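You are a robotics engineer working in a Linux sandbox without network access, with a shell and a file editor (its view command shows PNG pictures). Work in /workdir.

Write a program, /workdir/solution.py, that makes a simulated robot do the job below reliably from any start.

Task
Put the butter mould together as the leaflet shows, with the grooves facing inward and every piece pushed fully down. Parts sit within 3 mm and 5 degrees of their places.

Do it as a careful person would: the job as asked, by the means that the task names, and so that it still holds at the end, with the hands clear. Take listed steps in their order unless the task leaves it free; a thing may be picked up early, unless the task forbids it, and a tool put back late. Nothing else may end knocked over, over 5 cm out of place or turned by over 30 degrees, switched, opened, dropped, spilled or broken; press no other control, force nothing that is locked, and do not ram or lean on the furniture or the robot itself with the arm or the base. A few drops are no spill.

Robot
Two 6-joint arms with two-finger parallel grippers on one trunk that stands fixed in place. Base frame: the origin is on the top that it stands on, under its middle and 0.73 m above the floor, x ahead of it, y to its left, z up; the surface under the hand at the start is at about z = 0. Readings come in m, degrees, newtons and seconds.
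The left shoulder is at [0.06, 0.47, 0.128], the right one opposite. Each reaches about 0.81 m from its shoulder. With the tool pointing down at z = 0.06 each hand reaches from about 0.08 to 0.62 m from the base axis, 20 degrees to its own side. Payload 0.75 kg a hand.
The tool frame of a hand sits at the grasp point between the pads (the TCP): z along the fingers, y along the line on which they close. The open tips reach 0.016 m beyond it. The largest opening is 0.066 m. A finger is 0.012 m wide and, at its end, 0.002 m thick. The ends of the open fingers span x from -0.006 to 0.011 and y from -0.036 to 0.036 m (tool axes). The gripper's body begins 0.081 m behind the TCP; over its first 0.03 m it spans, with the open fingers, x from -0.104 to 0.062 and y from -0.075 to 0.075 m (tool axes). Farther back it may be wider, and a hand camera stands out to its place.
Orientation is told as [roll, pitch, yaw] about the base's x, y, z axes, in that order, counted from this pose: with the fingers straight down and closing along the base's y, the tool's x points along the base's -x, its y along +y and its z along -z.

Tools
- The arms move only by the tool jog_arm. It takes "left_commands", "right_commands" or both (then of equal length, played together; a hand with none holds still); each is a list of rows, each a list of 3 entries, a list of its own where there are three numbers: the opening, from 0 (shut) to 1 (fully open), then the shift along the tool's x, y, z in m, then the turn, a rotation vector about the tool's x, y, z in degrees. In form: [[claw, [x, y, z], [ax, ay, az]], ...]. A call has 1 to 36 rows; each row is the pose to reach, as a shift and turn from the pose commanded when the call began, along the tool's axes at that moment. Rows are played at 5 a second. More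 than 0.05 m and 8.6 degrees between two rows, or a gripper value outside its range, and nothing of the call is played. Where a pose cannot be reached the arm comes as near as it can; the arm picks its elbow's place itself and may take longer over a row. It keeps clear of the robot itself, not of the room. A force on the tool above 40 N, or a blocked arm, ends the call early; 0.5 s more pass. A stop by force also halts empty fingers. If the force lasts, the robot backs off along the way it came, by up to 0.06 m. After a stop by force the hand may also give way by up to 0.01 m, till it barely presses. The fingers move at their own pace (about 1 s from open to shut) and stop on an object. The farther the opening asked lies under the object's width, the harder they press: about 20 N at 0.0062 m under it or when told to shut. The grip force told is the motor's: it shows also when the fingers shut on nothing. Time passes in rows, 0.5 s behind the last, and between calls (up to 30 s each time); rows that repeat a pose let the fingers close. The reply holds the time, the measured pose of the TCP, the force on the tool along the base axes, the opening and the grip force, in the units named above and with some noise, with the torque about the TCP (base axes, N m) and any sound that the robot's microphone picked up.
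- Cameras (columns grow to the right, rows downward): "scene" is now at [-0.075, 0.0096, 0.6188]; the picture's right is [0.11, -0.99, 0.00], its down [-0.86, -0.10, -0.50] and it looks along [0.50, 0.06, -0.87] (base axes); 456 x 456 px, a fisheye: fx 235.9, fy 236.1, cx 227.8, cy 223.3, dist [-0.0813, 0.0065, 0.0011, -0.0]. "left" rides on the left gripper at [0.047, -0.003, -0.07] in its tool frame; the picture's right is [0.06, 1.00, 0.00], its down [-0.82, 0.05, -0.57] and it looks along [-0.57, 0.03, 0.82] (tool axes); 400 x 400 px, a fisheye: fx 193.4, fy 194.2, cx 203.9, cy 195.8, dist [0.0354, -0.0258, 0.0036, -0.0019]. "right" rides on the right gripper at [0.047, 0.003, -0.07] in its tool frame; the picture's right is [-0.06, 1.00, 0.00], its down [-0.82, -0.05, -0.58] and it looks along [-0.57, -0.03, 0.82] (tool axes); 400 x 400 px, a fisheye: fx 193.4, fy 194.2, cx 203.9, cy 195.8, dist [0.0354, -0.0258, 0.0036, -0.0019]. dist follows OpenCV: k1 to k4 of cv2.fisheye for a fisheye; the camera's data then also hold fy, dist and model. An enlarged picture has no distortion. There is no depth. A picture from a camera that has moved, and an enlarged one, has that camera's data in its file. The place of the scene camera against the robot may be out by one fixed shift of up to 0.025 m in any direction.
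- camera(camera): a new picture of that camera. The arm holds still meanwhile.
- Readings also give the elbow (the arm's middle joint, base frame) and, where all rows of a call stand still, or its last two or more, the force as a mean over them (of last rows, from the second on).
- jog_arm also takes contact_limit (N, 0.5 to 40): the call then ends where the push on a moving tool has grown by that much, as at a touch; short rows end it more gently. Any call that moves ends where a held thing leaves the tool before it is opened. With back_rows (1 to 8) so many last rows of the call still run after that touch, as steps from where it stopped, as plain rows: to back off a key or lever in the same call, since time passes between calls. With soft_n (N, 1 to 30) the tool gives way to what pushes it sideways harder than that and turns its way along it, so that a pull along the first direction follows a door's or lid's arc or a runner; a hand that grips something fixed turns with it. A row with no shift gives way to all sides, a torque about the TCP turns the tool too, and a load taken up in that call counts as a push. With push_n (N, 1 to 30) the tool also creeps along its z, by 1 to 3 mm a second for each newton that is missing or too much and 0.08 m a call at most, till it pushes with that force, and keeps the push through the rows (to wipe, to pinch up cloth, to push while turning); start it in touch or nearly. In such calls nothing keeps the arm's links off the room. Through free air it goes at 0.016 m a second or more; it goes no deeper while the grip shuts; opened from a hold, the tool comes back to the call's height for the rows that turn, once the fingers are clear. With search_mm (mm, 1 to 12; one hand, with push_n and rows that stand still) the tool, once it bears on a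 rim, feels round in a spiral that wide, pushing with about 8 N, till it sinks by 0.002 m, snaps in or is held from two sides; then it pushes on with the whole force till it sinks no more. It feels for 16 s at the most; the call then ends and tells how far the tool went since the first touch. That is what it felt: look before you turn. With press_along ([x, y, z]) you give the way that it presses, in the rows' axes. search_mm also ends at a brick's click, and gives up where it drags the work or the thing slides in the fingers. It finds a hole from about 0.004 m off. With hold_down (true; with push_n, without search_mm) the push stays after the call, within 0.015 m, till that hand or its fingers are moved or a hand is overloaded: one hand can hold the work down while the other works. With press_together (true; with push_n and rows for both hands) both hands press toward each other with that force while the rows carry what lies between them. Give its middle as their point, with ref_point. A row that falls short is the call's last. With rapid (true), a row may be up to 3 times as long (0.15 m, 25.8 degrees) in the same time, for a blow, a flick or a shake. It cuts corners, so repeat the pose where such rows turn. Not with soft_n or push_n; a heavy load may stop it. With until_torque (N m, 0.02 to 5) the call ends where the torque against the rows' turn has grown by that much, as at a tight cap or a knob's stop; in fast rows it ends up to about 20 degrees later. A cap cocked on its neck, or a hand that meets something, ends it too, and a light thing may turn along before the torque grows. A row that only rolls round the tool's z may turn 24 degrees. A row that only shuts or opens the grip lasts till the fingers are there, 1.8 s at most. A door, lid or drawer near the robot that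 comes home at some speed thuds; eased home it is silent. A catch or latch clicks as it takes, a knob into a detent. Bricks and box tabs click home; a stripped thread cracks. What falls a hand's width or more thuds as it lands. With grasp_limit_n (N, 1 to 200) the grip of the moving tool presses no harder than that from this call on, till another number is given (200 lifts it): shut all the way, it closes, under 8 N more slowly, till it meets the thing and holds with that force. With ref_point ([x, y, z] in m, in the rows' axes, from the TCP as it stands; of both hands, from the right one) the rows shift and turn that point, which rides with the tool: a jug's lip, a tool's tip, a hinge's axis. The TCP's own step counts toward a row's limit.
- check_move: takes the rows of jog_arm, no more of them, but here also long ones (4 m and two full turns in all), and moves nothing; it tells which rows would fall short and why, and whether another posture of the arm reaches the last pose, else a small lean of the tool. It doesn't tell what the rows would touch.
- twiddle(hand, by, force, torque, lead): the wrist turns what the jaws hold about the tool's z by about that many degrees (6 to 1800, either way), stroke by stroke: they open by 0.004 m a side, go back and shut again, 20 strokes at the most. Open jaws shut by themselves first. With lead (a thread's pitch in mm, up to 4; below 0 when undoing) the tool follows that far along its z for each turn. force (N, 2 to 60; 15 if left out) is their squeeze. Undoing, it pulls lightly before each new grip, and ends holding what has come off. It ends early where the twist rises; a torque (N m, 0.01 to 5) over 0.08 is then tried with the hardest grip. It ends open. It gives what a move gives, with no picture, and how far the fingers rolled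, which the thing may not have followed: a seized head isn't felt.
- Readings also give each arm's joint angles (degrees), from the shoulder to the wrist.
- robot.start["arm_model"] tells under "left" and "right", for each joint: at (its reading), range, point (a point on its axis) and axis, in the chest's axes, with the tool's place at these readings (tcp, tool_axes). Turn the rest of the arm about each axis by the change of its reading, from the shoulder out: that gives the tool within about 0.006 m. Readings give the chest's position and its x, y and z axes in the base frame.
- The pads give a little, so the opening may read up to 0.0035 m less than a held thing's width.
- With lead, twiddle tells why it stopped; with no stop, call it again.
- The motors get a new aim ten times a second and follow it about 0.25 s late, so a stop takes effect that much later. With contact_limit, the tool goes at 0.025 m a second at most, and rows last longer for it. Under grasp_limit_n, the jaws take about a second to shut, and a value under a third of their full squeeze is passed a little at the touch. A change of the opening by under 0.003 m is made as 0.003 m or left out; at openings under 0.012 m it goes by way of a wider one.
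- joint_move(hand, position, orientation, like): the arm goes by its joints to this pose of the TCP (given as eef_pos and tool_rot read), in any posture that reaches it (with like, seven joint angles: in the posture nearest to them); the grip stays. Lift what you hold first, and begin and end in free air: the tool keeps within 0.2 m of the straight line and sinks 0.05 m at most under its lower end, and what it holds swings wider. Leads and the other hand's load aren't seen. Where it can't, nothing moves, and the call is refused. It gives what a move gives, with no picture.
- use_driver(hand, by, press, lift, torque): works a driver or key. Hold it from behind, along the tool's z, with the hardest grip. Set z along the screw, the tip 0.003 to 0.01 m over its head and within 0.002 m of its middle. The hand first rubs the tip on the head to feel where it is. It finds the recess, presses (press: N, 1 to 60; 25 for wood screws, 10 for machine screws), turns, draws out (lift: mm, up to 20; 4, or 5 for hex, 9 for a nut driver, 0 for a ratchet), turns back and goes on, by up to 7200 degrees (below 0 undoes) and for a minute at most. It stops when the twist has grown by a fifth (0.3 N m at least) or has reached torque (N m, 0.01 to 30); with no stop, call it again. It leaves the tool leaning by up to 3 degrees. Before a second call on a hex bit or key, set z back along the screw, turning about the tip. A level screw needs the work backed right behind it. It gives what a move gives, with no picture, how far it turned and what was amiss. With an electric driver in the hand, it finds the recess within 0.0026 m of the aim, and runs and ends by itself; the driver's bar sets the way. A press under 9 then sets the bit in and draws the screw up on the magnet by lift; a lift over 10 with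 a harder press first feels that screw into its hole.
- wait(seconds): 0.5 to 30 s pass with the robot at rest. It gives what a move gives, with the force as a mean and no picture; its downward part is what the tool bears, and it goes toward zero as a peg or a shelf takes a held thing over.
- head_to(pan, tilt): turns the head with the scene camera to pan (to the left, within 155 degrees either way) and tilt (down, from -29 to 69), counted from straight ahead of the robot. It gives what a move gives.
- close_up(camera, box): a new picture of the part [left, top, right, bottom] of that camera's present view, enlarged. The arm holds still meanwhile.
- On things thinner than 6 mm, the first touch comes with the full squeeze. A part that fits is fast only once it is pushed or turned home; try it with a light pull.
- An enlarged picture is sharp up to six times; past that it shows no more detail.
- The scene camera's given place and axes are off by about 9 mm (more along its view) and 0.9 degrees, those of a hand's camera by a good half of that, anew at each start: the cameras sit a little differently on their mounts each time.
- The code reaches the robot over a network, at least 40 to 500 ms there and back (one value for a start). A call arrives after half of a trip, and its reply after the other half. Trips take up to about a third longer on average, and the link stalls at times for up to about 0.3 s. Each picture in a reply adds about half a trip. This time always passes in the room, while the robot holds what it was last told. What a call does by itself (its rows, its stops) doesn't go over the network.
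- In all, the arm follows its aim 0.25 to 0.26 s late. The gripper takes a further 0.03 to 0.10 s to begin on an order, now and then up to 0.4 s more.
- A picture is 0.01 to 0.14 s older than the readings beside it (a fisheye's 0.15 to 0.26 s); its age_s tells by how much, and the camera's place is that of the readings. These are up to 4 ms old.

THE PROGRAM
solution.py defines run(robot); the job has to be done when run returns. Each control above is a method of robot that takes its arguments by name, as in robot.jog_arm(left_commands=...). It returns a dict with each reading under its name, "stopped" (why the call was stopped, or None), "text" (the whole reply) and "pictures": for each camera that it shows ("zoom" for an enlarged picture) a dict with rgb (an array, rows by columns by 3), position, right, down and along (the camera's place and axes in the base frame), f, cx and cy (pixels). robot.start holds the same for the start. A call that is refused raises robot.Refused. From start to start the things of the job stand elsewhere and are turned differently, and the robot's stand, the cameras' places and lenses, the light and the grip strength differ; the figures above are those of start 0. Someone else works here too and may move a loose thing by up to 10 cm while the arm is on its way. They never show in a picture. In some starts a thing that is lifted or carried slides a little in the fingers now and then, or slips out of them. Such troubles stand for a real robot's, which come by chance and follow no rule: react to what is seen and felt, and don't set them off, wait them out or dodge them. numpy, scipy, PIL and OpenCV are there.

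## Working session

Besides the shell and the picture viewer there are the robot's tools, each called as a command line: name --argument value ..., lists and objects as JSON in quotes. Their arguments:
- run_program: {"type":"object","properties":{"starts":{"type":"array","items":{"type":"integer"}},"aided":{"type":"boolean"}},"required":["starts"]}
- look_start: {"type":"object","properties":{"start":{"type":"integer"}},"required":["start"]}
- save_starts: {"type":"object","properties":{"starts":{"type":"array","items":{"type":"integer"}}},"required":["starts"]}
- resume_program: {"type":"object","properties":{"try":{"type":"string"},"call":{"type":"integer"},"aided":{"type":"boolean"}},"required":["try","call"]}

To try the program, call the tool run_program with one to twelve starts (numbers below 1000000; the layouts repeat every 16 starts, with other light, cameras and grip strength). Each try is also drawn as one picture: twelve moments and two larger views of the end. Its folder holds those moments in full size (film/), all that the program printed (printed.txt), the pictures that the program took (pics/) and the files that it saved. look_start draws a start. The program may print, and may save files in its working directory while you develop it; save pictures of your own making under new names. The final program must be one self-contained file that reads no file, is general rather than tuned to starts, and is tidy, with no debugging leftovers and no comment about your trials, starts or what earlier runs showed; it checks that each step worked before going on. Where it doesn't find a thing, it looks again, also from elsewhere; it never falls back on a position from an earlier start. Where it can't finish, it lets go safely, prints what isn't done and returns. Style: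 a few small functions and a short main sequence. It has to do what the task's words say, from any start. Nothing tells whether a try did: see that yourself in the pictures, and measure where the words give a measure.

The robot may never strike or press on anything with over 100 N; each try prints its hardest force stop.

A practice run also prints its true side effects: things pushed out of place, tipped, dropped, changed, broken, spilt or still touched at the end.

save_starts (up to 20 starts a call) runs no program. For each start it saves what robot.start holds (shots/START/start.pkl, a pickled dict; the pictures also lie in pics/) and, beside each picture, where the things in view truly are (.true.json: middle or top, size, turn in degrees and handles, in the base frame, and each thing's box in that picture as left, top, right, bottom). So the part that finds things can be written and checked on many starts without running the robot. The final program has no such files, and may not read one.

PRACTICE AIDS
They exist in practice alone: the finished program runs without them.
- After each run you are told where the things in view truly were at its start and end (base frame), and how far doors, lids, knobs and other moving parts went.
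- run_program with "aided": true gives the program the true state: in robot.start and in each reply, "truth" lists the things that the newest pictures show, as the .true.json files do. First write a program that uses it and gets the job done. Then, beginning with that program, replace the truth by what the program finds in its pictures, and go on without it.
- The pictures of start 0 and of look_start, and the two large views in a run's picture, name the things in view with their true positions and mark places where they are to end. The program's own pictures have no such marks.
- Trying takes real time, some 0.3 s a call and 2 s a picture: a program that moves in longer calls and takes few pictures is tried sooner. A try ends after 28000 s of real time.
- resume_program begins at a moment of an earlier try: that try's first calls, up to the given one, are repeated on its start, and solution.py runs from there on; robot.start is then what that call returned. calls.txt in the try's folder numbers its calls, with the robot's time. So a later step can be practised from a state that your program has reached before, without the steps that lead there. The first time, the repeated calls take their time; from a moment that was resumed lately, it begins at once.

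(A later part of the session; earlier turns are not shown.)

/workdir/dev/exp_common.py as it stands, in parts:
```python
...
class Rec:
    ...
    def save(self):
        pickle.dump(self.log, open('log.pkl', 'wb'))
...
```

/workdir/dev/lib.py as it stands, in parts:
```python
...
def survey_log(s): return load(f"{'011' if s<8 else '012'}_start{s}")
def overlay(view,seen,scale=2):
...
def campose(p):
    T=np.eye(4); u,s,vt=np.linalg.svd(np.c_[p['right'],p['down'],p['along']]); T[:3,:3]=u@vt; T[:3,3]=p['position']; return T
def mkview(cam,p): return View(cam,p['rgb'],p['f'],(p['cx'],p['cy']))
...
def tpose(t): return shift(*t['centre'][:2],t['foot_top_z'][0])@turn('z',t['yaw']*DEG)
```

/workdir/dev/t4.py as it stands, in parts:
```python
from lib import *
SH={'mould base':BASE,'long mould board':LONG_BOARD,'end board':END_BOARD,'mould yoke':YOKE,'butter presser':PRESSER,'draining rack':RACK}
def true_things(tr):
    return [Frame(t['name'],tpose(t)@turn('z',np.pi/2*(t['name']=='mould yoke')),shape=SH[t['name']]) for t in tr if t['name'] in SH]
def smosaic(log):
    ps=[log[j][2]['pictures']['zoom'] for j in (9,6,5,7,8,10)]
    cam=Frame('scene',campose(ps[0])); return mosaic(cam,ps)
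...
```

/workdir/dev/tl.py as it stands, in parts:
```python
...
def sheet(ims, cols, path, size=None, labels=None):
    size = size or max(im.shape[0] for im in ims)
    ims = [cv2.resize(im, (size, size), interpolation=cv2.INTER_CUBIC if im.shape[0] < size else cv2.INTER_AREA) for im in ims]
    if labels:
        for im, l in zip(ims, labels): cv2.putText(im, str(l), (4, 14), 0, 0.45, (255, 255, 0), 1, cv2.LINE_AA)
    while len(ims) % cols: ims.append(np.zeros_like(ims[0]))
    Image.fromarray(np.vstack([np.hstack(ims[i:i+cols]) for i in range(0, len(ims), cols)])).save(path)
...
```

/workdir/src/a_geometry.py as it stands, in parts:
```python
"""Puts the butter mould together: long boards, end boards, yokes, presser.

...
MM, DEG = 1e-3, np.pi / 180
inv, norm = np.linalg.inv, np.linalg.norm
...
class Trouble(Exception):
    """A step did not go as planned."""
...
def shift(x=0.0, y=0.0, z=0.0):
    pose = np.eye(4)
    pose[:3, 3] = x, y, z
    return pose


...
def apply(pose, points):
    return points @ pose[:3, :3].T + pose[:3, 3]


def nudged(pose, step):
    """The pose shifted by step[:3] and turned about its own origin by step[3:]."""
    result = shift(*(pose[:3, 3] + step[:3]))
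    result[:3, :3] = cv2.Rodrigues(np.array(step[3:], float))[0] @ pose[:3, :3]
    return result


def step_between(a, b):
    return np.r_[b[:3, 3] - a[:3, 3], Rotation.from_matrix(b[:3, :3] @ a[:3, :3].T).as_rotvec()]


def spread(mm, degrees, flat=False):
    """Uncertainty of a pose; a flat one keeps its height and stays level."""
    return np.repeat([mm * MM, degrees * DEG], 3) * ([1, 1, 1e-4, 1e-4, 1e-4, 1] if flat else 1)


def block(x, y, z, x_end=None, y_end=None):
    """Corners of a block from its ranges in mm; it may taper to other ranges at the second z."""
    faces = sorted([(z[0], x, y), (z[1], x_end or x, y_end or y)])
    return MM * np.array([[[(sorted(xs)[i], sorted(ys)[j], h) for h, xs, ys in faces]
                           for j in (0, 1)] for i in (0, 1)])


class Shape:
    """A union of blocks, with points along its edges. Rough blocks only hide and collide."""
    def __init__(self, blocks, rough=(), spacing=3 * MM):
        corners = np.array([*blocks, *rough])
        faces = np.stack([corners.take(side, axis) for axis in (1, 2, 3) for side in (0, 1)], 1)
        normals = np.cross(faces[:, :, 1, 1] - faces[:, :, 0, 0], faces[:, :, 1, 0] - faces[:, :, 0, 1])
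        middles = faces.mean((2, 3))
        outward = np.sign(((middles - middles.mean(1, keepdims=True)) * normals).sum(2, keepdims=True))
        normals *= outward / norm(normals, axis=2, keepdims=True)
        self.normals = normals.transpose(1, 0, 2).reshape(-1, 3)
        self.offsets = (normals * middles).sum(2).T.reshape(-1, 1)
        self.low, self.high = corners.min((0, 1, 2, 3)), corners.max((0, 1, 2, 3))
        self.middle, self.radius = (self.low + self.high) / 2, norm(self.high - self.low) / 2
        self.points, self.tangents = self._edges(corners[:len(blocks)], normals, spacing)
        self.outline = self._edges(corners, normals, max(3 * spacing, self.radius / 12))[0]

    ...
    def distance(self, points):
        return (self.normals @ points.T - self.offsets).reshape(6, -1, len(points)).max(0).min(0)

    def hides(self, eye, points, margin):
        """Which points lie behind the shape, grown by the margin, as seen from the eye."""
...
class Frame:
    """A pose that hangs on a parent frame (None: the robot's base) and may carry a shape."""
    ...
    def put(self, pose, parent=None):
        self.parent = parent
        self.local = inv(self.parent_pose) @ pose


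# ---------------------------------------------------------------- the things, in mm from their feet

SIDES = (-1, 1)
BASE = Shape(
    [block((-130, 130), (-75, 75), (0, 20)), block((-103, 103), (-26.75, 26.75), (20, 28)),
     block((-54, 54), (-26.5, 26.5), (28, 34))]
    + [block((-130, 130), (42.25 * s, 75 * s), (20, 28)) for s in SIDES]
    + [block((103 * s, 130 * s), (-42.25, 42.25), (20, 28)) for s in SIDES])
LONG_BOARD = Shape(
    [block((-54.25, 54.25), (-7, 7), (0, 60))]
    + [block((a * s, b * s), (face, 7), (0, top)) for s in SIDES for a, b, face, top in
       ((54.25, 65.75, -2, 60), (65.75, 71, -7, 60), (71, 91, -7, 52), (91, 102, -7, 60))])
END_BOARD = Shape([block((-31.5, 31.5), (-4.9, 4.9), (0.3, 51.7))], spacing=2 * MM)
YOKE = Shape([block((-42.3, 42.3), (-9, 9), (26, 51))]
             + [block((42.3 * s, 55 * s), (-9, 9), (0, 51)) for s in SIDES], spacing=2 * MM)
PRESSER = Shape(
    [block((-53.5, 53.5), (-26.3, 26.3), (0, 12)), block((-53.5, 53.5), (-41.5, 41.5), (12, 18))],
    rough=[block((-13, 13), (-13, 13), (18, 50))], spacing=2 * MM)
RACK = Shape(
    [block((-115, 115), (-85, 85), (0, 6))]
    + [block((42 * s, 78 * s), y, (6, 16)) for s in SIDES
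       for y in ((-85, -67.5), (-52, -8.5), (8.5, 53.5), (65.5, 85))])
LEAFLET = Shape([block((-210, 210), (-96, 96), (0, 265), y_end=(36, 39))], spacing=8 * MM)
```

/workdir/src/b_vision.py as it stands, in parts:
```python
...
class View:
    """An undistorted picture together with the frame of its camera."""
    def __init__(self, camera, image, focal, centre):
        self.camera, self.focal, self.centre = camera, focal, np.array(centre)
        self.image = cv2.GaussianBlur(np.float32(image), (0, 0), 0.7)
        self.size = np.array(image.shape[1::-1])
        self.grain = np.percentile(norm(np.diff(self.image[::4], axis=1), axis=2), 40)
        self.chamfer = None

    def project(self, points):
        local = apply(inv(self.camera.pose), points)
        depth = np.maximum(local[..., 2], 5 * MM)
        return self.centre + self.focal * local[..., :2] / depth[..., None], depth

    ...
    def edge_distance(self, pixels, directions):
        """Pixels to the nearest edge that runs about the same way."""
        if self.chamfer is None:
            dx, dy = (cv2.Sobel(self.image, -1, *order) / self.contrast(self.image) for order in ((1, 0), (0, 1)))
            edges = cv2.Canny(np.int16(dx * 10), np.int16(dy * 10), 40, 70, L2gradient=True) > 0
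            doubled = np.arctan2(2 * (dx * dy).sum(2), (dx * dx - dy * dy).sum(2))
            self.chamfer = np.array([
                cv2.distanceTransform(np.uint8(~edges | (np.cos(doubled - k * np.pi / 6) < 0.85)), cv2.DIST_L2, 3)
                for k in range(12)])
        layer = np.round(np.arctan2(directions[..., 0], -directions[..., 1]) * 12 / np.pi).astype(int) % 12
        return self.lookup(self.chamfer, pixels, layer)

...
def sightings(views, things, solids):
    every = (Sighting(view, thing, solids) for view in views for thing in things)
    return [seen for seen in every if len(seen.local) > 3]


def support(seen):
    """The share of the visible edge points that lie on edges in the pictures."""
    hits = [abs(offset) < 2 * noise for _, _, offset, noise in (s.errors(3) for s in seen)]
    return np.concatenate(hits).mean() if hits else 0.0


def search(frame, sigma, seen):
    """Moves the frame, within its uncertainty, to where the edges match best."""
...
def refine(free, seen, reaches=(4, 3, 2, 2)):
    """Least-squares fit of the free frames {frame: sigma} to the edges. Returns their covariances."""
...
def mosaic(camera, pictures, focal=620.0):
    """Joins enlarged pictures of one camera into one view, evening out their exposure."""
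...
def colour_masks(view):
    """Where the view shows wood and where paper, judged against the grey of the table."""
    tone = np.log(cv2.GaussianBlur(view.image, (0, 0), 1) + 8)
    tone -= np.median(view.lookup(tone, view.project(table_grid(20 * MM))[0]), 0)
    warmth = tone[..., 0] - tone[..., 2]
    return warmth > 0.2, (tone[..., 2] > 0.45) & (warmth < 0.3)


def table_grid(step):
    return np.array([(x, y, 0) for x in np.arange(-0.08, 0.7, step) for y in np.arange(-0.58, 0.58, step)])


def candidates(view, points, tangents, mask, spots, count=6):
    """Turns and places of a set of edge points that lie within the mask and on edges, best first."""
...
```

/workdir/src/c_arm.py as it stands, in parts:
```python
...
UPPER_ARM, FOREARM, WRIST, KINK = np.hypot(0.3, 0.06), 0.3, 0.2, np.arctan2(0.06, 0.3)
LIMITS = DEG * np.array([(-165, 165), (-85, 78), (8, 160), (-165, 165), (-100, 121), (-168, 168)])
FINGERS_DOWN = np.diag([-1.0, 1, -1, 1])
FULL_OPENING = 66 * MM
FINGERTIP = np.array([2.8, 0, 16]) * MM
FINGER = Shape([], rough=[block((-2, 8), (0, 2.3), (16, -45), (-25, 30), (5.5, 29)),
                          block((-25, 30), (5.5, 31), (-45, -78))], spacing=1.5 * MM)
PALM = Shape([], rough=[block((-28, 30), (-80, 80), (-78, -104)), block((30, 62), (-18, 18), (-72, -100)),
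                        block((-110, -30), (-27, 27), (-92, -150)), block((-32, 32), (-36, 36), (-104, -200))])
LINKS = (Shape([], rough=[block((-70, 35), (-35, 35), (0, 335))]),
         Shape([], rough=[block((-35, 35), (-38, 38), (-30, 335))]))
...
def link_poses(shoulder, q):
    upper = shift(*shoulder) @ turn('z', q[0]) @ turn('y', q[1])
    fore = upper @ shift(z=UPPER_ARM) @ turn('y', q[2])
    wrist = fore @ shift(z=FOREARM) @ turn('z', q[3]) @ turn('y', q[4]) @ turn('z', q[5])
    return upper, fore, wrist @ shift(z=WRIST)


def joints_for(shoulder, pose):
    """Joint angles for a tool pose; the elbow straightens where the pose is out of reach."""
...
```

```bash
cd /workdir/src; python - <<'E'
s=open('a_geometry.py').read()
s=s.replace("        self.low, self.high = corners.min","        self.corners = corners.reshape(-1, 8, 3)\n        self.low, self.high = corners.min")
s=s.replace("LEAFLET = Shape([block((-210, 210), (-96, 96), (0, 265), y_end=(36, 39))], spacing=8 * MM)",
"""LEAFLET = Shape([block((-210, 210), (-96, -93), (0, 120), y_end=(-36, -33))],
                rough=[block((-210, 210), (-36, -33), (120, 265), y_end=(36.5, 39.5))], spacing=5 * MM)
POLE = Shape([], rough=[block((-50, 50), (-50, 50), (0, 45)), block((-35, 32), (-30, 30), (45, 500), (-130, 0))])
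ARM_FOOT = Shape([], rough=[block((-260, 105), (-105, 105), (0, 22)), block((-75, 75), (-75, 75), (22, 165))])""")
s=s.replace('''

# ---------------------------------------------------------------- the things''','''

def clearance(movers, obstacles):
    """The least gap between two lists of frames with shapes, up to 5 cm."""
    least = 0.05
    fixed = [(b.shape, inv(b.pose)) for b in obstacles]
    for a in movers:
        pose = a.pose
        for shape, back in fixed:
            relative = back @ pose
            middle = apply(relative, a.shape.middle)
            if norm(middle - middle.clip(shape.low, shape.high)) < a.shape.radius + least:
                least = min(least, shape.distance(apply(relative, a.shape.outline)).min(),
                            a.shape.distance(apply(inv(relative), shape.outline)).min())
    return least


# ---------------------------------------------------------------- the things''')
open('a_geometry.py','w').write(s)
E
cat >> c_arm.py <<'E'


def within_reach(q):
    return bool(((q > LIMITS[:, 0]) & (q < LIMITS[:, 1])).all())


def listed(values):
    return [float(v) for v in values]


class Arm:
    """One arm. `hand` is where its tool truly is: the readings, corrected by what its camera saw."""

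    FRICTION = DEG * np.array([0.25, 0.4, 0.44, 0.11, 0.11, 0.24])

    def __init__(self, robot, name):
        self.robot, self.name = robot, name
        self.shoulder = np.add(robot.start['chest position'], robot.start['arm_model'][name]['point'][1])
        self.hand = Frame(name + ' hand')
        self.grip = Frame(name + ' grip', shift(*FINGERTIP), self.hand)
        self.held, self.claw = None, 1.0
        self.bias = np.zeros(9)
        self.droop = DEG * np.array([0, 0.75, 0.55, 0, 0, 0])
        self.read(robot.start)
        self.aim = self.q
        self.camera = Frame(name, inv(self.hand.pose) @ camera_pose(robot.start['pictures'][name]), self.hand)

    def read(self, reply):
        pose = shift(*reply[self.name + '_eef_pos'])
        pose[:3, :3] = Rotation.from_euler('xyz', reply[self.name + '_tool_rot'], degrees=True).as_matrix()
        self.q = joints_for(self.shoulder, pose @ FINGERS_DOWN)
        self.opening = reply[self.name + '_opening']
        self.hand.local = self.tool_at(self.q)
        self.reply = reply

    def tool_at(self, q, bias=None):
        bias = self.bias if bias is None else bias
        return link_poses(self.shoulder + bias[6:], q + bias[:6])[2]

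    def joints(self, pose):
        """The joint readings at which the tool truly has this pose."""
        return joints_for(self.shoulder + self.bias[6:], pose) - self.bias[:6]

    def learn(self):
        """Spreads the gap between the seen and the read hand over the joints and the shoulder's place."""
        scale = np.r_[[1.0] * 3, [3.0] * 3, [0.15] * 3]
        for _ in range(3):
            now = self.tool_at(self.q)
            slopes = np.array([step_between(now, self.tool_at(self.q, self.bias + 1e-5 * d)) / 1e-5
                               for d in np.diag(scale)]).T
            self.bias = self.bias + scale * (np.linalg.pinv(slopes) @ step_between(now, self.hand.local))

    def fingers(self, hand, opening, shape=FINGER):
        return [Frame('finger', np.diag([1.0, s, 1, 1]) @ shift(y=opening / 2), hand, shape, 1 * MM) for s in SIDES]

    def body(self, q=None, opening=None):
        """Links, palm and fingers, as they are or as they would be at other joint readings."""
        hand = self.hand if q is None else Frame('hand', self.tool_at(q))
        links = link_poses(self.shoulder, (self.q if q is None else q) + self.bias[:6])
        return ([Frame('link', pose, None, shape, 5 * MM) for pose, shape in zip(links, LINKS)]
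                + [Frame('palm', None, hand, PALM, 2 * MM)]
                + self.fingers(hand, self.opening if opening is None else opening))

    def load(self, q):
        """The held part as it would be at these joint readings."""
        if not self.held:
            return []
        return [Frame('load', self.tool_at(q) @ inv(self.hand.pose) @ self.held.pose, shape=self.held.shape)]

    def finish(self, reply):
        self.read(reply)
        if reply['stopped']:
            self.aim = None
            raise Trouble(f'{self.name} arm stopped: {reply["stopped"]}')

    def command(self, aim):
        """Sends the motors to an aim, by the joints."""
        pose = link_poses(self.shoulder, aim)[2]
        mirror = -1 if self.name == 'left' else 1
        like = np.array([mirror * aim[0], aim[1] - KINK, 0, aim[2] + KINK, mirror * aim[3], aim[4], mirror * aim[5]])
        angles = Rotation.from_matrix((pose @ FINGERS_DOWN)[:3, :3]).as_euler('xyz', degrees=True)
        try:
            reply = self.robot.joint_move(hand=self.name, position=listed(pose[:3, 3]),
                                          orientation=listed(angles), like=listed(like / DEG))
        except self.robot.Refused as refusal:
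            raise Trouble(f'{self.name} arm refused to move: {refusal}') from refusal
        self.aim = aim
        self.finish(reply)

    def swing(self, q):
        """Goes by the joints to these readings, allowing for droop and friction."""
        travel = q - self.q
        lag = self.FRICTION * np.clip(travel / DEG, -1, 1)
        self.command(q - self.droop + lag)
        self.droop = np.where(abs(travel) > 1.5 * DEG, self.q - self.aim + lag, self.droop)

    def glide(self, step, speed=0.05, claw=None, rest=0):
        """Moves the tool's aim straight by a shift and turn along the base's axes."""
        if self.aim is None:
            self.swing(self.q)
        self.claw = self.claw if claw is None else claw
        start = link_poses(self.shoulder, self.aim)[2]
        count = int(np.clip(np.ceil(max(norm(step[:3]) * 5 / speed, norm(step[3:]) / (4 * DEG))), 1, 30))
        rows = [[float(self.claw), listed(share * step[:3] @ start[:3, :3]),
                 listed(share * step[3:] @ start[:3, :3] / DEG)]
                for share in np.minimum(np.arange(1, count + rest + 1) / count, 1)]
        self.aim = joints_for(self.shoulder, nudged(start, step))
        self.finish(self.robot.jog_arm(**{self.name + '_commands': rows}))

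    def open_to(self, width):
        self.glide(np.zeros(6), claw=min(1, width / FULL_OPENING))

    def settle(self):
        self.read(self.robot.wait(seconds=0.5))
E
cat > d_bench.py <<'E'


# ---------------------------------------------------------------- the bench and what is seen of it

def camera_pose(picture):
    pose = shift(*picture['position'])
    pose[:3, :3] = Rotation.from_matrix(np.c_[picture['right'], picture['down'], picture['along']]).as_matrix()
    return pose


class Bench:
    """The robot, the things on the table, and the looks that keep their poses up to date."""

    def __init__(self, robot):
        self.robot = robot
        self.arms = [Arm(robot, 'left'), Arm(robot, 'right')]
        self.scene = Frame('scene')
        self.leaflet, self.base = Frame('leaflet', shape=LEAFLET), Frame('base', shape=BASE)
        self.rack, self.presser = Frame('rack', shape=RACK), Frame('presser', shape=PRESSER)
        self.long_boards = [Frame('long board', shift(0, y, 0.006), self.rack, LONG_BOARD) for y in (-0.06, 0)]
        self.end_boards = [Frame('end board', shift(x, 0.06, 0.006), self.rack, END_BOARD) for x in (-0.06, 0.06)]
        self.yokes = [Frame('yoke', shape=YOKE) for _ in SIDES]
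        self.everything = [self.leaflet, self.base, self.rack, *self.long_boards, self.presser, *self.yokes,
                           *self.end_boards]
        self.lost = set(self.everything)
        self.fixtures = [Frame('pole', shape=POLE)] + [
            Frame('foot', shift(*arm.shoulder[:2]), shape=ARM_FOOT) for arm in self.arms]

    def other(self, arm):
        return self.arms[arm is self.arms[0]]

    def group(self, thing):
        return [t for t in self.everything if thing in t.chain]

    @property
    def things(self):
        """What is known to stand on the table, or on something there."""
        held = [arm.held for arm in self.arms]
        return [t for t in self.everything if t not in self.lost and t not in held]

    def solids(self):
        known = [t for t in self.everything if t not in self.lost]
        return known + self.fixtures[:1] + [piece for arm in self.arms for piece in arm.body()]

    def enlarge(self, camera, points, pose=None):
        """An enlarged picture of the part of a camera's view that holds these points."""
        lens = self.robot.start['pictures'][camera.name]
        local = apply(inv(camera.pose if pose is None else pose), points)
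        radial = norm(local[:, :2], axis=1) + 1e-9
        angle = np.minimum(np.arctan2(radial, local[:, 2]), 0.95)
        offsets = local[:, :2] * (lens['f'] * (angle + lens['dist'][0] * angle ** 3) / radial)[:, None]
        limit = (0.85 if camera is self.scene else 0.68) * lens['f']
        box = np.clip([offsets.min(0) - 12, offsets.max(0) + 12], [[-limit], [30 - limit]], [[limit - 30], [limit]])
        box = np.clip(box + [lens['cx'], lens['cy']], 0, len(lens['rgb']) - 1)
        return self.robot.close_up(camera=camera.name, box=[int(v) for v in box.ravel()])['pictures']['zoom']

    def view(self, camera, things):
        picture = self.enlarge(camera, np.vstack([apply(t.pose, t.shape.outline) for t in things]))
        return View(camera, picture['rgb'], picture['f'], (picture['cx'], picture['cy']))

    def overview(self):
        tiles = [np.array([(x, y, 0) for x in xs for y in np.linspace(middle - 0.19, middle + 0.19, 3)])
                 for middle in (0, -0.38, 0.38) for xs in ((0.31, 0.7), (-0.06, 0.29))]
        return mosaic(self.scene, [self.enlarge(self.scene, points) for points in tiles])

    def fit(self, thing, views, sigma):
        """Fits a thing, with what stands on it, near its present pose. Returns its support."""
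        group = [t for t in self.group(thing) if t is thing or t not in self.lost]
        solids = self.solids() + [t for t in group if t in self.lost]
        search(thing, sigma, sightings(views, group, solids))
        seen = sightings(views, group, solids)
        refine({thing: sigma}, seen)
        return support([s for s in seen if s.thing is thing])

    def unexplained(self, view, mask):
        mask = np.uint8(mask)
        for thing in set(self.everything) - self.lost:
            for corners in thing.shape.corners:
                cv2.fillConvexPoly(mask, cv2.convexHull(np.int32(view.project(apply(thing.pose, corners))[0])), 0)
        return cv2.morphologyEx(mask, cv2.MORPH_OPEN, np.ones((3, 3)))

    def find(self, thing, view, mask):
        """Searches the whole table for a lost thing, together with what stands on it."""
        group = self.group(thing)
        best, best_pose = 0.45, None
        for rest in rests(thing.shape):
            thing.put(rest)
            points, tangents = (np.vstack(a) for a in zip(*(
                (apply(t.pose, t.shape.points), t.shape.tangents @ t.pose[:3, :3].T) for t in group)))
            on_top = ~np.any([t.shape.hides(apply(inv(t.pose), np.array([0, 0, 1.0])),
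                                            apply(inv(t.pose), points), t.margin) for t in group], 0)
            for place in candidates(view, points[on_top], tangents[on_top], mask, table_grid(6 * MM)):
                thing.put(place @ rest)
                self.lost -= set(group)
                quality = self.fit(thing, [view], spread(4, 2.5) * [1, 1, self.height_doubt, 0.01, 0.01, 1])
                self.lost |= set(group)
                if quality > best and clearance([thing], self.things + self.fixtures) > -8 * MM:
                    best, best_pose = quality, thing.pose
            if best > 0.65:
                break
        if best_pose is not None:
            thing.put(best_pose)
            self.lost -= set(group)

    def survey(self, view):
        """Finds every thing that is not where it was last seen."""
        wood, paper = colour_masks(view)
        for thing in self.everything:
            if thing in self.lost:
                self.find(thing, view, paper if thing is self.leaflet else self.unexplained(view, wood))

    def level(self, view):
        """Corrects the scene camera so that the things found stand on the table."""
        standing = [t for t in self.things if not t.parent]
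        middles = np.array([t.pose[:3, 3] + [0, 0, 0.03] for t in standing])
        eye = self.scene.pose[:3, 3]
        for thing, middle in zip(standing, middles):
            drop = -thing.pose[2, 3]
            thing.local = shift(*((middle - eye) * drop / (middle - eye)[2])) @ thing.local
        for _ in range(2):
            refine({self.scene: spread(12, 0.8), **{t: spread(20, 3, flat=True) for t in standing}},
                   sightings([view], self.things, self.solids()), (6, 5, 4, 3, 2))


def rests(shape):
    return [np.eye(4)]
E
cd ../dev; cat > t6.py <<'E'
from lib import *
from t4 import true_things
import time
class Fake:
    def __init__(s,log): s.start=log[0][2]
ims=[]
for s in range(16):
    log=survey_log(s); b=Bench(Fake(log))
    for a in b.arms: a.read(log[3][2])
    ps=[log[j][2]['pictures']['zoom'] for j in (9,6,5,7,8,10)]
    b.scene.local=camera_pose(ps[0]); v=mosaic(b.scene,ps); t=time.time(); C=b.scene.local.copy()
    b.height_doubt=3
    b.survey(v); t1=time.time(); hs=[round(x.pose[2,3]*1000) for x in b.things if not x.parent]; b.level(v)
    seen=sightings([v],b.things,b.solids())
    d=step_between(C,b.scene.local)
    tt=true_things(log[4][2]['truth']); err=[]
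    for x in b.things[1:]:
        err.append(min(norm(y.pose[:3,3]-x.pose[:3,3]) for y in tt if y.shape is x.shape)*1000)
    print(s,'%.1f %.1f'%(t1-t,time.time()-t1),[x.name for x in b.lost],hs,d[:3]*1000,d[3:]/DEG,np.round([support([q]) for q in seen],2),np.round(err))
    if s%3==0: ims.append(cv2.resize(overlay(v,seen,1),(1000,620),interpolation=cv2.INTER_AREA))
Image.fromarray(np.vstack([np.hstack(ims[i:i+2]) for i in (0,2,4)])).save('/tmp/a.png')
E
python t6.py
```

```text
0 4.1 0.3 [] [-1, 0, -4, 1, 18, 18] [ 1.77  -4.038  2.682] [0.376 0.285 0.011] [0.91 0.99 0.82 0.92 0.95 0.97 0.88 0.74 0.96 0.91] [ 15.  14.  14.  14.  18. 369. 488.  14.  14.]
1 3.1 0.3 [] [-8, 5, 2, 6, 2, -3] [-1.096 -3.401 -7.833] [ 0.388 -0.417 -0.025] [0.79 0.98 0.66 0.89 0.95 0.91 0.93 0.87 0.96 0.92] [30. 27. 27. 28. 36. 34. 35. 28. 29.]
2 3.6 0.2 [] [-10, 9, 14, 5, -2, 2] [ 4.57   4.74  -7.781] [-0.834  0.31   0.01 ] [0.89 0.85 0.86 0.92 0.92 0.83 0.85 0.74 0.95 0.98] [15. 13. 13. 13. 16. 18. 14. 13. 13.]
3 3.4 0.2 ['yoke'] [-13, -5, -3, -4, -8] [-2.95   1.588  2.7  ] [-0.133 -0.16   0.028] [0.79 0.91 0.69 0.85 0.91 0.94 0.56 0.96 0.95] [ 23.  25.  25.  25.  20. 555.  26.  25.]
4 3.3 0.2 [] [-34, -17, -22, -11, -26, -17] [-5.128 -1.733 21.336] [ 0.441  0.432 -0.01 ] [0.81 0.91 0.88 0.94 0.93 0.97 0.85 0.7  0.76 0.7 ] [13. 15. 14. 15.  9. 12. 12. 14. 14.]
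5 3.2 0.2 [] [-13, -3, -2, -2, -7, -12] [0.254 0.975 4.422] [-0.025  0.238  0.037] [0.85 0.81 0.75 0.89 0.95 0.96 0.92 0.76 0.94 0.99] [21. 20. 19. 20. 23. 22. 23. 20. 20.]
6 3.1 0.3 [] [0, 0, 6, 7, -6, -6] [7.201 0.654 0.057] [-0.141  0.693  0.041] [0.82 0.95 0.75 0.91 0.92 0.88 0.85 0.7  0.92 0.91] [ 9. 11. 12. 11.  8.  7.  7. 11. 11.]
7 4.3 0.3 [] [-1, 19, 13, 20, -2, -19] [ 10.844  -1.517 -17.064] [ 0.448  0.25  -0.011] [0.91 0.91 0.5  0.17 0.64 0.91 1.   0.95 0.11 0.17] [ 17.  20.  78.  20.  18.  16. 266. 102. 103.]
8 3.1 0.3 [] [-40, -14, -11, -24, -24, -24] [-16.322   2.835   6.951] [-0.234 -1.193  0.035] [0.86 0.89 0.72 0.24 0.86 0.96 0.75 0.78 0.26 0.36] [ 27.  24.  54.  24.  29.  27.  27. 133. 132.]
9 3.4 0.3 ['yoke'] [-10, -1, -6, 0, -6] [-0.886 -4.07  -0.465] [ 0.615 -0.07   0.008] [0.84 0.95 0.81 0.92 0.94 0.87 0.87 0.96 0.92] [15. 18. 18. 18. 13. 14. 18. 16.]
10 3.9 0.3 ['yoke'] [-4, -6, 0, -10, -9] [-1.674  4.57   8.164] [-0.645  0.228 -0.008] [0.94 0.97 0.6  0.88 0.96 0.92 0.72 0.97 0.94] [8. 5. 6. 5. 5. 6. 6. 6.]
11 4.0 0.3 [] [-24, -12, -13, -8, 5, 2] [-6.115 -3.704  8.651] [ 0.351 -0.235 -0.026] [0.78 0.82 0.72 0.95 0.93 0.93 0.9  0.83 0.97 0.91] [ 12.  15.  14.  15.  14.  12. 478.  15.  16.]
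12 3.8 0.3 ['yoke'] [-1, 1, 11, -8, -14] [-1.927 11.086 -1.182] [-1.419 -0.239 -0.077] [0.83 0.93 0.66 0.92 0.89 0.98 0.71 0.97 0.94] [11. 12. 12. 12.  8. 10. 13. 12.]
13 3.5 0.3 [] [-9, -10, -11, -14, -14, -16] [-6.222  1.956 10.902] [-0.109 -0.115  0.003] [0.8  0.97 0.78 0.92 0.94 0.81 0.83 0.79 0.94 0.95] [23. 19. 19. 19. 27. 24. 24. 20. 20.]
14 4.2 0.3 [] [-9, -14, -19, -6, -4, 24] [-6.148 -7.797 15.289] [0.844 0.048 0.01 ] [0.86 0.92 0.65 0.85 0.89 0.78 0.91 0.28 0.85 0.8 ] [ 25.  24.  24.  24.  27.  26. 709.  25.  26.]
15 3.6 0.3 [] [-12, -1, 1, -2, -10, 14] [-2.72   2.157 -1.307] [-0.233 -0.248  0.011] [0.84 0.69 0.69 0.85 0.89 1.   0.64 1.   0.91 0.84] [  3.   1.   1.   1.   5.   5. 610.   1.   1.]
```

```bash
cd /workdir/dev; cat > t7.py <<'E'
from lib import *
from t4 import *
ims=[]
for s in (0,3,9,10,12,14):
    log=survey_log(s); v=smosaic(log); cam=v.camera; th=true_things(log[4][2]['truth'])
    search(cam,spread(12,0.8),sightings([v],th,th)); search(cam,spread(4,0.3),sightings([v],th,th))
    seen=sightings([v],th,th); refine({cam:spread(15,1),**{t:spread(.3,.3,True) for t in th}},seen)
    w,p=colour_masks(v); v.edge_distance(np.zeros((1,2)),np.ones((1,2)))
    for y in [t for t in th if t.shape is YOKE]:
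        u,vv=v.project(y.pose[:3,3]+[0,0,.025])[0].astype(int); sl=np.s_[vv-70:vv+70,u-70:u+70]
        a=overlay(v,[],1)[sl]; e=np.zeros_like(a); e[...,2]=w[sl]*150; e[(v.chamfer.min(0)[sl]==0)]=255
        ims+=[a,e]
sheet(ims,6,'/tmp/a.png',300)
E
python t7.py
```

```text
(no output)
```

View /tmp/a.png

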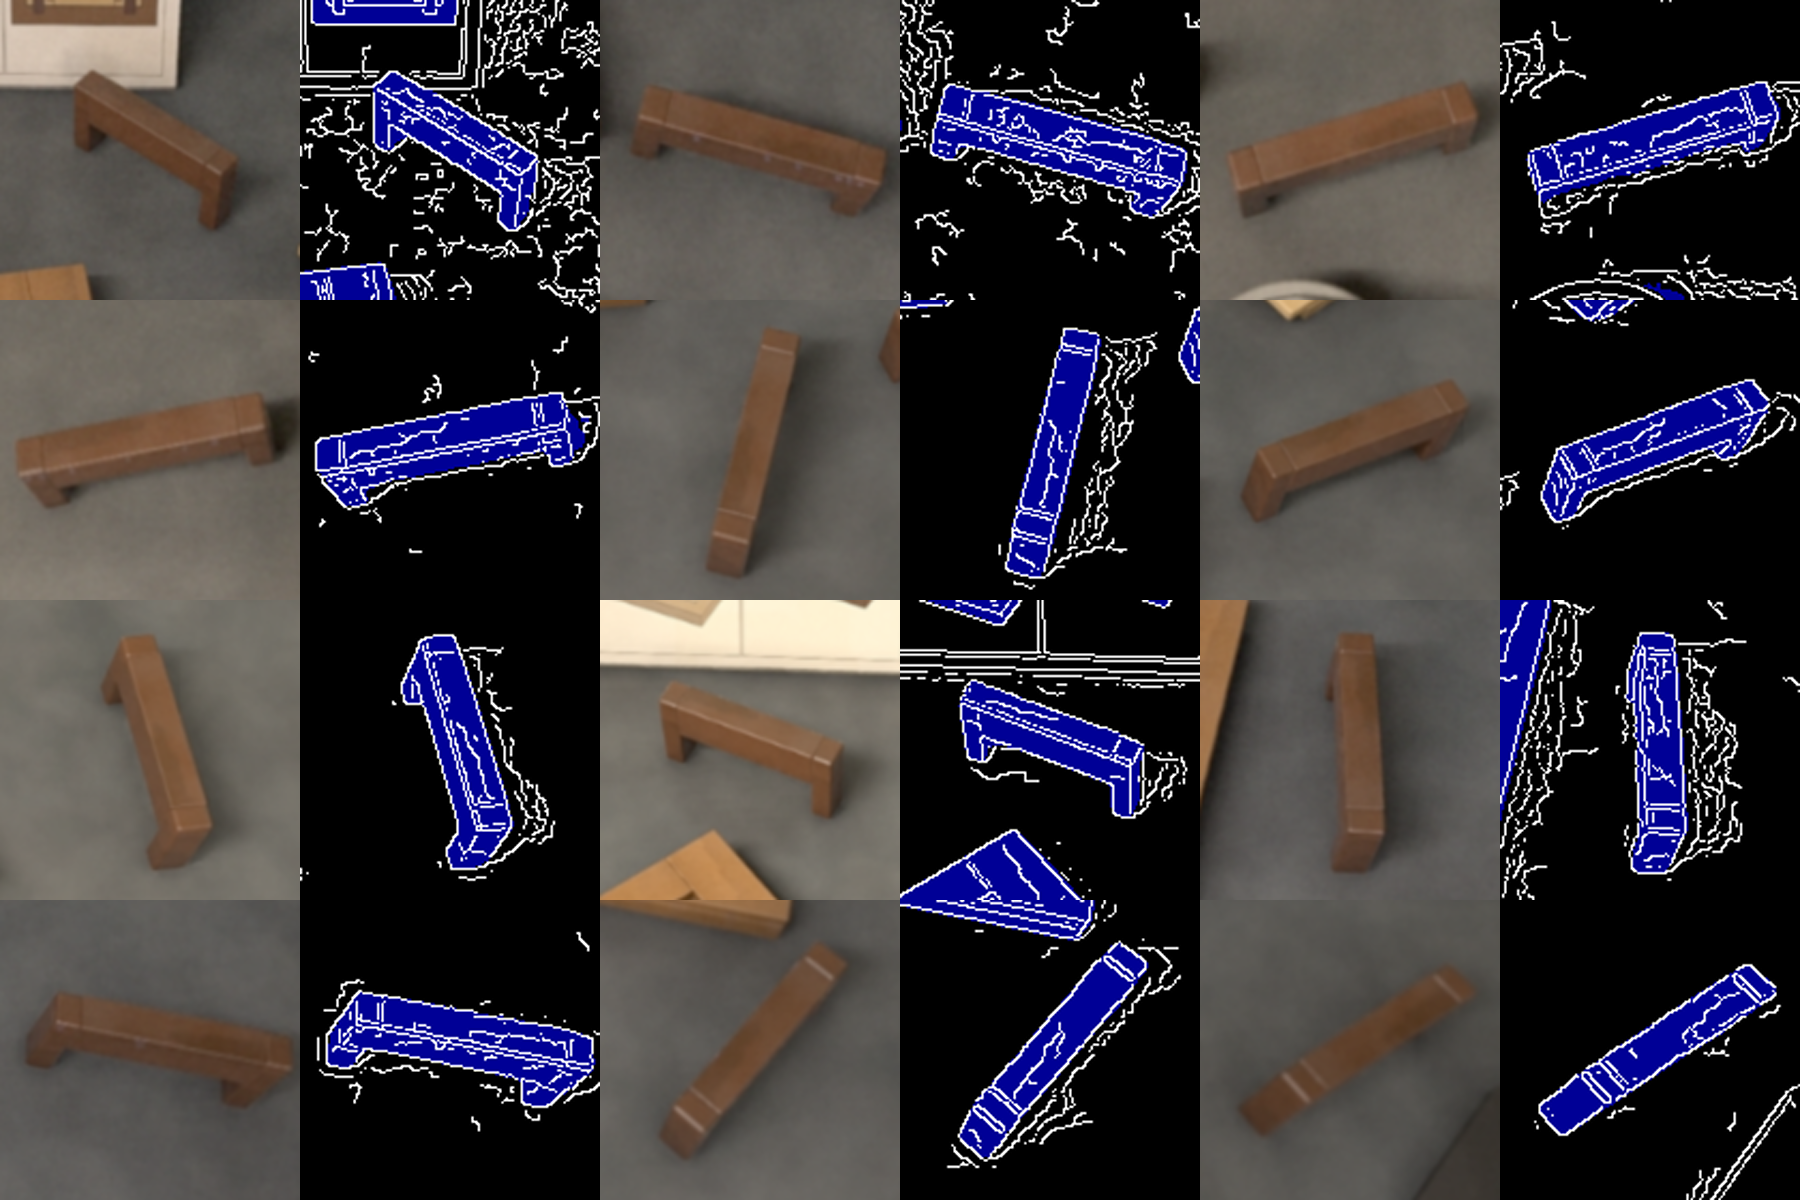

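```bash
cd /workdir/src; python - <<'E'
s=open('b_vision.py').read()
s=s.replace("np.int16(dx * 10), np.int16(dy * 10), 40, 70,","np.int16(dx * 10), np.int16(dy * 10), 60, 120,")
s=s.replace("""        self.grain = np.percentile(norm(np.diff(self.image[::4], axis=1), axis=2), 40)
""","""        changes = norm(np.diff(self.image[::4], axis=1), axis=2)
        self.grain = np.percentile(changes[changes > 0], 40)
""")
s=s.replace("""    return warmth > 0.2, (tone[..., 2] > 0.45) & (warmth < 0.3)
""","""    return (warmth > 0.2) & (silhouette(view, table_grid(20 * MM)) > 0), (tone[..., 2] > 0.45) & (warmth < 0.3)


def silhouette(view, points, canvas=None):
    canvas = np.zeros(view.size[::-1], np.uint8) if canvas is None else canvas
    return cv2.fillConvexPoly(canvas, cv2.convexHull(np.int32(view.project(points)[0].clip(-9999, 9999))), 1)
""").replace("np.arange(-0.58, 0.58, step)","np.arange(-0.56, 0.561, step)")
open('b_vision.py','w').write(s)
s=open('d_bench.py').read()
a=s.index("        mask = np.uint8(mask)\n"); b=s.index("    def find(")
s=s[:a]+"""        covered = np.zeros(mask.shape, np.uint8)
        for solid in self.solids() + self.fixtures[1:]:
            for corners in solid.shape.corners:
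                silhouette(view, apply(solid.pose, corners), covered)
        return cv2.morphologyEx(np.uint8(mask & (covered == 0)), cv2.MORPH_OPEN, np.ones((3, 3)))

"""+s[b:]
s=s.replace("        return support([s for s in seen if s.thing is thing])","        return support(seen)")
open('d_bench.py','w').write(s)
E
cd ../dev; python t6.py; cat > t8.py <<'E'
from lib import *
from t4 import *
ims=[]
for s in (0,3,9,10,12,14):
    log=survey_log(s); v=smosaic(log); cam=v.camera; th=true_things(log[4][2]['truth'])
    search(cam,spread(12,0.8),sightings([v],th,th)); search(cam,spread(4,0.3),sightings([v],th,th))
    seen=sightings([v],th,th); refine({cam:spread(15,1),**{t:spread(.3,.3,True) for t in th}},seen)
    import json
    tr=[t for f in glob.glob(f'/workdir/shots/{s}/pics/*scene*true.json') for t in (lambda j:j if isinstance(j,list) else j['things'])(json.load(open(f))) if t['name']=='leaflet']
    if not tr: continue
    L=Frame('l',tpose(tr[0]),shape=LEAFLET); L0=L.local.copy()
    search(L,spread(5,2),sightings([v],[L],[L])); seen=sightings([v],[L],[L]); refine({L:spread(5,2)},seen); d=step_between(np.eye(4),inv(L0)@L.local); print(tr[0]['size'],d[:3]*1000,d[3:]/DEG,support(seen))
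    ims.append(overlay(v,seen,1)[:400,500:1000])
sheet(ims,3,'/tmp/a.png',500)
E
python t8.py
```

```text
0 5.0 0.3 ['rack'] [-1, -20, -5, -5, 1, -8, 15, -5, -18] [ 2.088 -4.636  6.615] [ 0.513  0.451 -0.032] [0.86 0.35 0.45 0.45 0.97 0.79 0.83 0.54 0.73] [305.  70. 289.  18.  17. 218. 236. 170.]
1 3.5 0.2 ['base'] [-5, 2, 6, -4, 7] [-1.342 -2.211 -7.46 ] [ 0.328 -0.449 -0.041] [0.79 0.66 0.89 0.94 0.92 0.87 0.89 0.96 0.92] [ 27.  26.  27.  36.  34. 275.  27.  28.]
2 4.4 0.3 ['base'] [5, 14, 5, -1, 2] [ 4.123  4.742 -8.051] [-0.832  0.245  0.032] [0.93 0.85 0.93 0.92 0.84 0.86 0.74 0.93 0.98] [13. 13. 13. 17. 18. 15. 13. 13.]
3 3.5 0.2 ['base', 'yoke'] [-1, -3, -5, -16] [-2.527  0.683  1.597] [-0.071 -0.223  0.003] [0.81 0.69 0.85 0.91 0.94 0.58 0.96 0.96] [ 24.  24.  24.  19. 206.  24.  24.]
4 4.3 0.3 ['long board', 'rack'] [-30, -7, -36, -12, -23, -20, 6, 18] [-1.141 -5.843 32.732] [ 0.671  1.25  -0.043] [0.86 0.48 0.45 0.97 0.88 0.76 0.87 0.35] [319. 304.  13.  13.  13.  15.  41.]
5 4.5 0.2 ['long board', 'rack', 'long board'] [-5, -13, -2, -12, 11, 0, 3] [ 2.586 -5.423 19.342] [0.705 1.051 0.005] [0.95 0.5  0.95 0.98 0.74 0.87 0.51] [281.  26.  25. 451.  11. 586.]
6 3.6 0.3 ['base'] [-3, 6, 7, -7, -6] [7.106 0.585 0.3  ] [-0.131  0.729  0.057] [0.82 0.75 0.91 0.92 0.89 0.85 0.73 0.91 0.9 ] [11. 11. 11.  8.  7.  6. 11. 11.]
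7 3.2 0.2 ['yoke', 'yoke'] [6, 19, 16, 20] [ 11.415  -0.621 -17.514] [ 0.313  0.195 -0.036] [0.92 0.91 0.53 0.89 0.93 0.97 0.96 0.92] [17. 19. 19. 19. 18. 19. 19.]
8 3.6 0.3 ['base'] [-18, -13, -23, -24, -23] [-17.253   2.132   6.52 ] [-0.163 -1.281  0.052] [0.83 0.77 0.89 0.9  0.95 0.73 0.77 0.93 0.91] [24. 23. 24. 28. 27. 27. 24. 24.]
9 3.0 0.3 ['yoke'] [-10, -1, -6, 0, -8] [-0.905 -4.108 -0.526] [ 0.62  -0.075  0.006] [0.84 0.95 0.81 0.92 0.95 0.87 0.87 0.97 0.92] [15. 17. 17. 17. 13. 14. 18. 16.]
10 4.5 0.2 ['long board', 'long board', 'rack'] [1, 21, -9, -14, -10, 4, 0] [10.402  7.277 26.103] [-0.8    1.954 -0.184] [0.84 0.42 0.85 0.91 0.94 0.96 0.95] [402.  11.  10.   9.  11.  10.]
11 4.5 0.2 ['rack', 'end board', 'yoke', 'long board'] [-23, 4, 46, -8, -18, -4] [ 0.946  5.436 14.944] [-0.717  0.71  -0.029] [0.76 0.48 0.58 0.78 0.9  0.95] [357. 676.   9.  11.  15.]
12 3.7 0.2 ['base'] [-4, 11, -9, -14, 6] [-1.576  9.938 -2.288] [-1.35  -0.239 -0.078] [0.86 0.66 0.92 0.87 0.98 0.65 0.51 0.97 0.94] [ 12.  12.  12.   9.  11. 137.  12.  12.]
13 3.9 0.3 ['base'] [-9, -11, -14, -14, -15] [-5.642  2.524 11.681] [-0.16  -0.053  0.004] [0.81 0.77 0.92 0.94 0.8  0.82 0.79 0.94 0.94] [19. 19. 19. 27. 24. 24. 20. 20.]
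14 4.6 0.3 ['rack'] [-9, 4, -7, -41, -6, -3, -37, -10, -4] [-2.255 -2.462 16.786] [0.318 0.572 0.02 ] [0.9  0.45 0.43 0.45 0.77 0.95 0.54 0.92 0.95] [280. 293. 316.  29.  27. 223.  26.  26.]
15 3.4 0.3 [] [2, -2, 1, -2, -10, -5] [-2.013  2.467 -0.702] [-0.273 -0.184 -0.028] [0.84 0.68 0.68 0.85 0.89 1.   0.64 0.71 0.91 0.85] [3. 1. 1. 1. 5. 5. 6. 1. 1.]
[0.42, 0.193, 0.265] [-1.322  0.157 -0.941] [-2.443  0.548  1.092] 0.95
[0.42, 0.193, 0.265] [-0.188 -1.583  0.217] [-3.516  0.022 -0.558] 1.0
[0.42, 0.193, 0.265] [ 0.009 -1.083 -0.909] [-3.386  0.225  0.13 ] 0.9928571428571429
[0.42, 0.193, 0.265] [-0.086 -1.504 -0.687] [-3.038 -0.154 -0.682] 0.9928571428571429
```

```bash
cd /workdir/src; python - <<'E'
s=open('a_geometry.py').read()
s=s.replace("(0, 120), y_end=(-36, -33))]","(0, 120), y_end=(-27, -24))]").replace("block((-210, 210), (-36, -33), (120, 265), y_end=(36.5, 39.5))","block((-210, 210), (-27, -24), (120, 265), y_end=(56.4, 59.4))").replace("(45, 500), (-130, 0))","(45, 500), (-140, -80))")
open('a_geometry.py','w').write(s)
E
cd ../dev; python t6.py
```

```text
0 3.5 0.3 [] [1, 0, -4, 0, 18, -10] [ 2.781 -3.608  3.342] [0.373 0.395 0.042] [0.97 0.92 0.82 0.92 0.95 0.97 0.74 0.74 0.96 0.91] [ 15.  14.  14.  14.  18. 412.  18.  14.  14.]
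1 3.9 0.3 [] [3, 5, 2, 7, -1, 0] [-0.421 -2.992 -7.664] [ 0.377 -0.382 -0.003] [0.97 0.86 0.66 0.89 0.95 0.91 0.88 0.85 0.96 0.92] [31. 27. 27. 28. 36. 35. 33. 27. 29.]
2 3.7 0.4 [] [11, 8, 14, 5, -5, 2] [ 5.301  4.569 -7.88 ] [-0.811  0.327  0.023] [0.96 0.84 0.8  0.92 0.92 0.83 0.82 0.74 0.97 0.95] [15. 14. 13. 14. 17. 18. 15. 13. 13.]
3 3.2 0.4 [] [2, -5, -3, -3, -9, -11] [-2.536  0.632  3.811] [-0.158 -0.125 -0.004] [0.8  0.87 0.71 0.86 0.91 0.94 0.89 0.67 0.96 0.95] [22. 24. 24. 24. 18. 21. 22. 25. 24.]
4 3.3 0.3 [] [0, -16, -22, -12, -21, -21] [-3.479 -2.146 21.474] [ 0.469  0.548 -0.004] [0.96 0.87 0.86 0.94 0.94 0.96 0.84 0.67 0.73 0.67] [13. 14. 14. 14. 10. 12. 12. 14. 13.]
5 3.6 0.3 [] [5, -2, -3, -2, -13, -10] [0.107 0.128 3.689] [-0.004  0.134 -0.003] [0.8  0.85 0.7  0.9  0.92 0.96 0.92 0.76 0.94 0.94] [21. 21. 19. 21. 24. 22. 23. 20. 21.]
6 3.5 0.4 [] [-1, 6, 6, 7, -7, -7] [ 6.799  0.15  -0.509] [-0.126  0.636  0.001] [0.8  0.88 0.74 0.9  0.92 0.88 0.84 0.66 0.92 0.91] [ 9. 11. 12. 11.  8.  7.  7. 11. 11.]
7 3.5 0.3 [] [5, 19, 16, 20, 13, 12] [ 12.11   -0.448 -15.701] [ 0.22   0.336 -0.035] [0.97 0.91 0.54 0.89 0.93 0.99 0.78 0.77 0.95 0.93] [16. 18. 18. 18. 18. 16. 18. 18. 18.]
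8 3.3 0.3 [] [-15, -24, -13, -23, -24, -24] [-18.805   1.989   4.972] [-0.093 -1.445  0.063] [0.8  0.88 0.76 0.9  0.9  0.96 0.75 0.75 0.93 0.91] [26. 24. 23. 24. 28. 26. 27. 24. 24.]
9 3.3 0.3 [] [-11, -1, -6, 0, -6, -6] [-0.928 -4.072  0.281] [ 0.556 -0.041  0.009] [0.8  0.9  0.8  0.92 0.94 0.87 0.94 0.85 0.96 0.92] [16. 18. 18. 18. 13. 16. 15. 18. 17.]
10 3.5 0.3 [] [-8, -6, -1, -9, -13, -9] [-1.64   4.905  8.406] [-0.614  0.255  0.002] [0.81 0.89 0.59 0.89 0.96 0.94 0.78 0.73 0.97 0.93] [8. 6. 7. 6. 6. 9. 7. 6. 7.]
11 3.5 0.3 [] [-7, -12, -13, -8, -16, -18] [-5.632 -1.959 10.985] [ 0.247 -0.042 -0.008] [0.83 0.77 0.72 0.95 0.93 0.94 0.85 0.85 0.97 0.92] [13. 16. 15. 16. 14. 12. 14. 16. 17.]
12 3.8 0.3 [] [0, 0, 11, -8, -15, -9] [-1.199 11.431 -0.686] [-1.414 -0.133 -0.065] [0.81 0.86 0.66 0.93 0.88 0.98 0.79 0.92 0.97 0.95] [12. 13. 13. 13.  9. 10. 11. 13. 13.]
13 3.5 0.3 [] [2, -11, -11, -14, -15, -17] [-6.031  1.982 10.489] [-0.076 -0.144  0.034] [0.96 0.89 0.77 0.92 0.94 0.82 0.85 0.77 0.94 0.94] [22. 18. 18. 18. 26. 23. 24. 19. 20.]
14 3.6 0.4 [] [-22, -13, -20, -6, -24, -5] [-5.548 -3.243 16.656] [0.759 0.156 0.033] [0.8  0.87 0.61 0.83 0.89 0.78 0.83 0.91 0.86 0.79] [22. 21. 21. 21. 24. 22. 23. 22. 23.]
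15 3.4 0.4 [] [5, -2, 1, -2, -9, -9] [-2.494  3.06  -0.15 ] [-0.347 -0.202 -0.039] [0.8  0.68 0.69 0.85 0.89 1.   0.66 0.71 0.91 0.83] [3. 1. 1. 1. 6. 6. 7. 1. 1.]
```

```bash
cd /workdir/dev; sed -e 's/for s in range(16)/for s in (0,)/' -e '/^Image.fromarray/d' t6.py > /tmp/t.py; cat >> /tmp/t.py <<'E'
im=overlay(v,seen,1); m=b.unexplained(v,colour_masks(v)[0])>0; im[m]=(255,0,0); Image.fromarray(im).save('/tmp/a.png'); print([y.pose[:3,3] for y in b.yokes])
E
cp /tmp/t.py t6b.py; python t6b.py
```

```text
0 3.4 0.3 [] [1, 0, -4, 0, 18, -10] [ 2.781 -3.608  3.342] [0.373 0.395 0.042] [0.97 0.92 0.82 0.92 0.95 0.97 0.74 0.74 0.96 0.91] [ 15.  14.  14.  14.  18. 412.  18.  14.  14.]
[array([-0.07,  0.24,  0.  ]), array([ 0.489, -0.051, -0.   ])]
```

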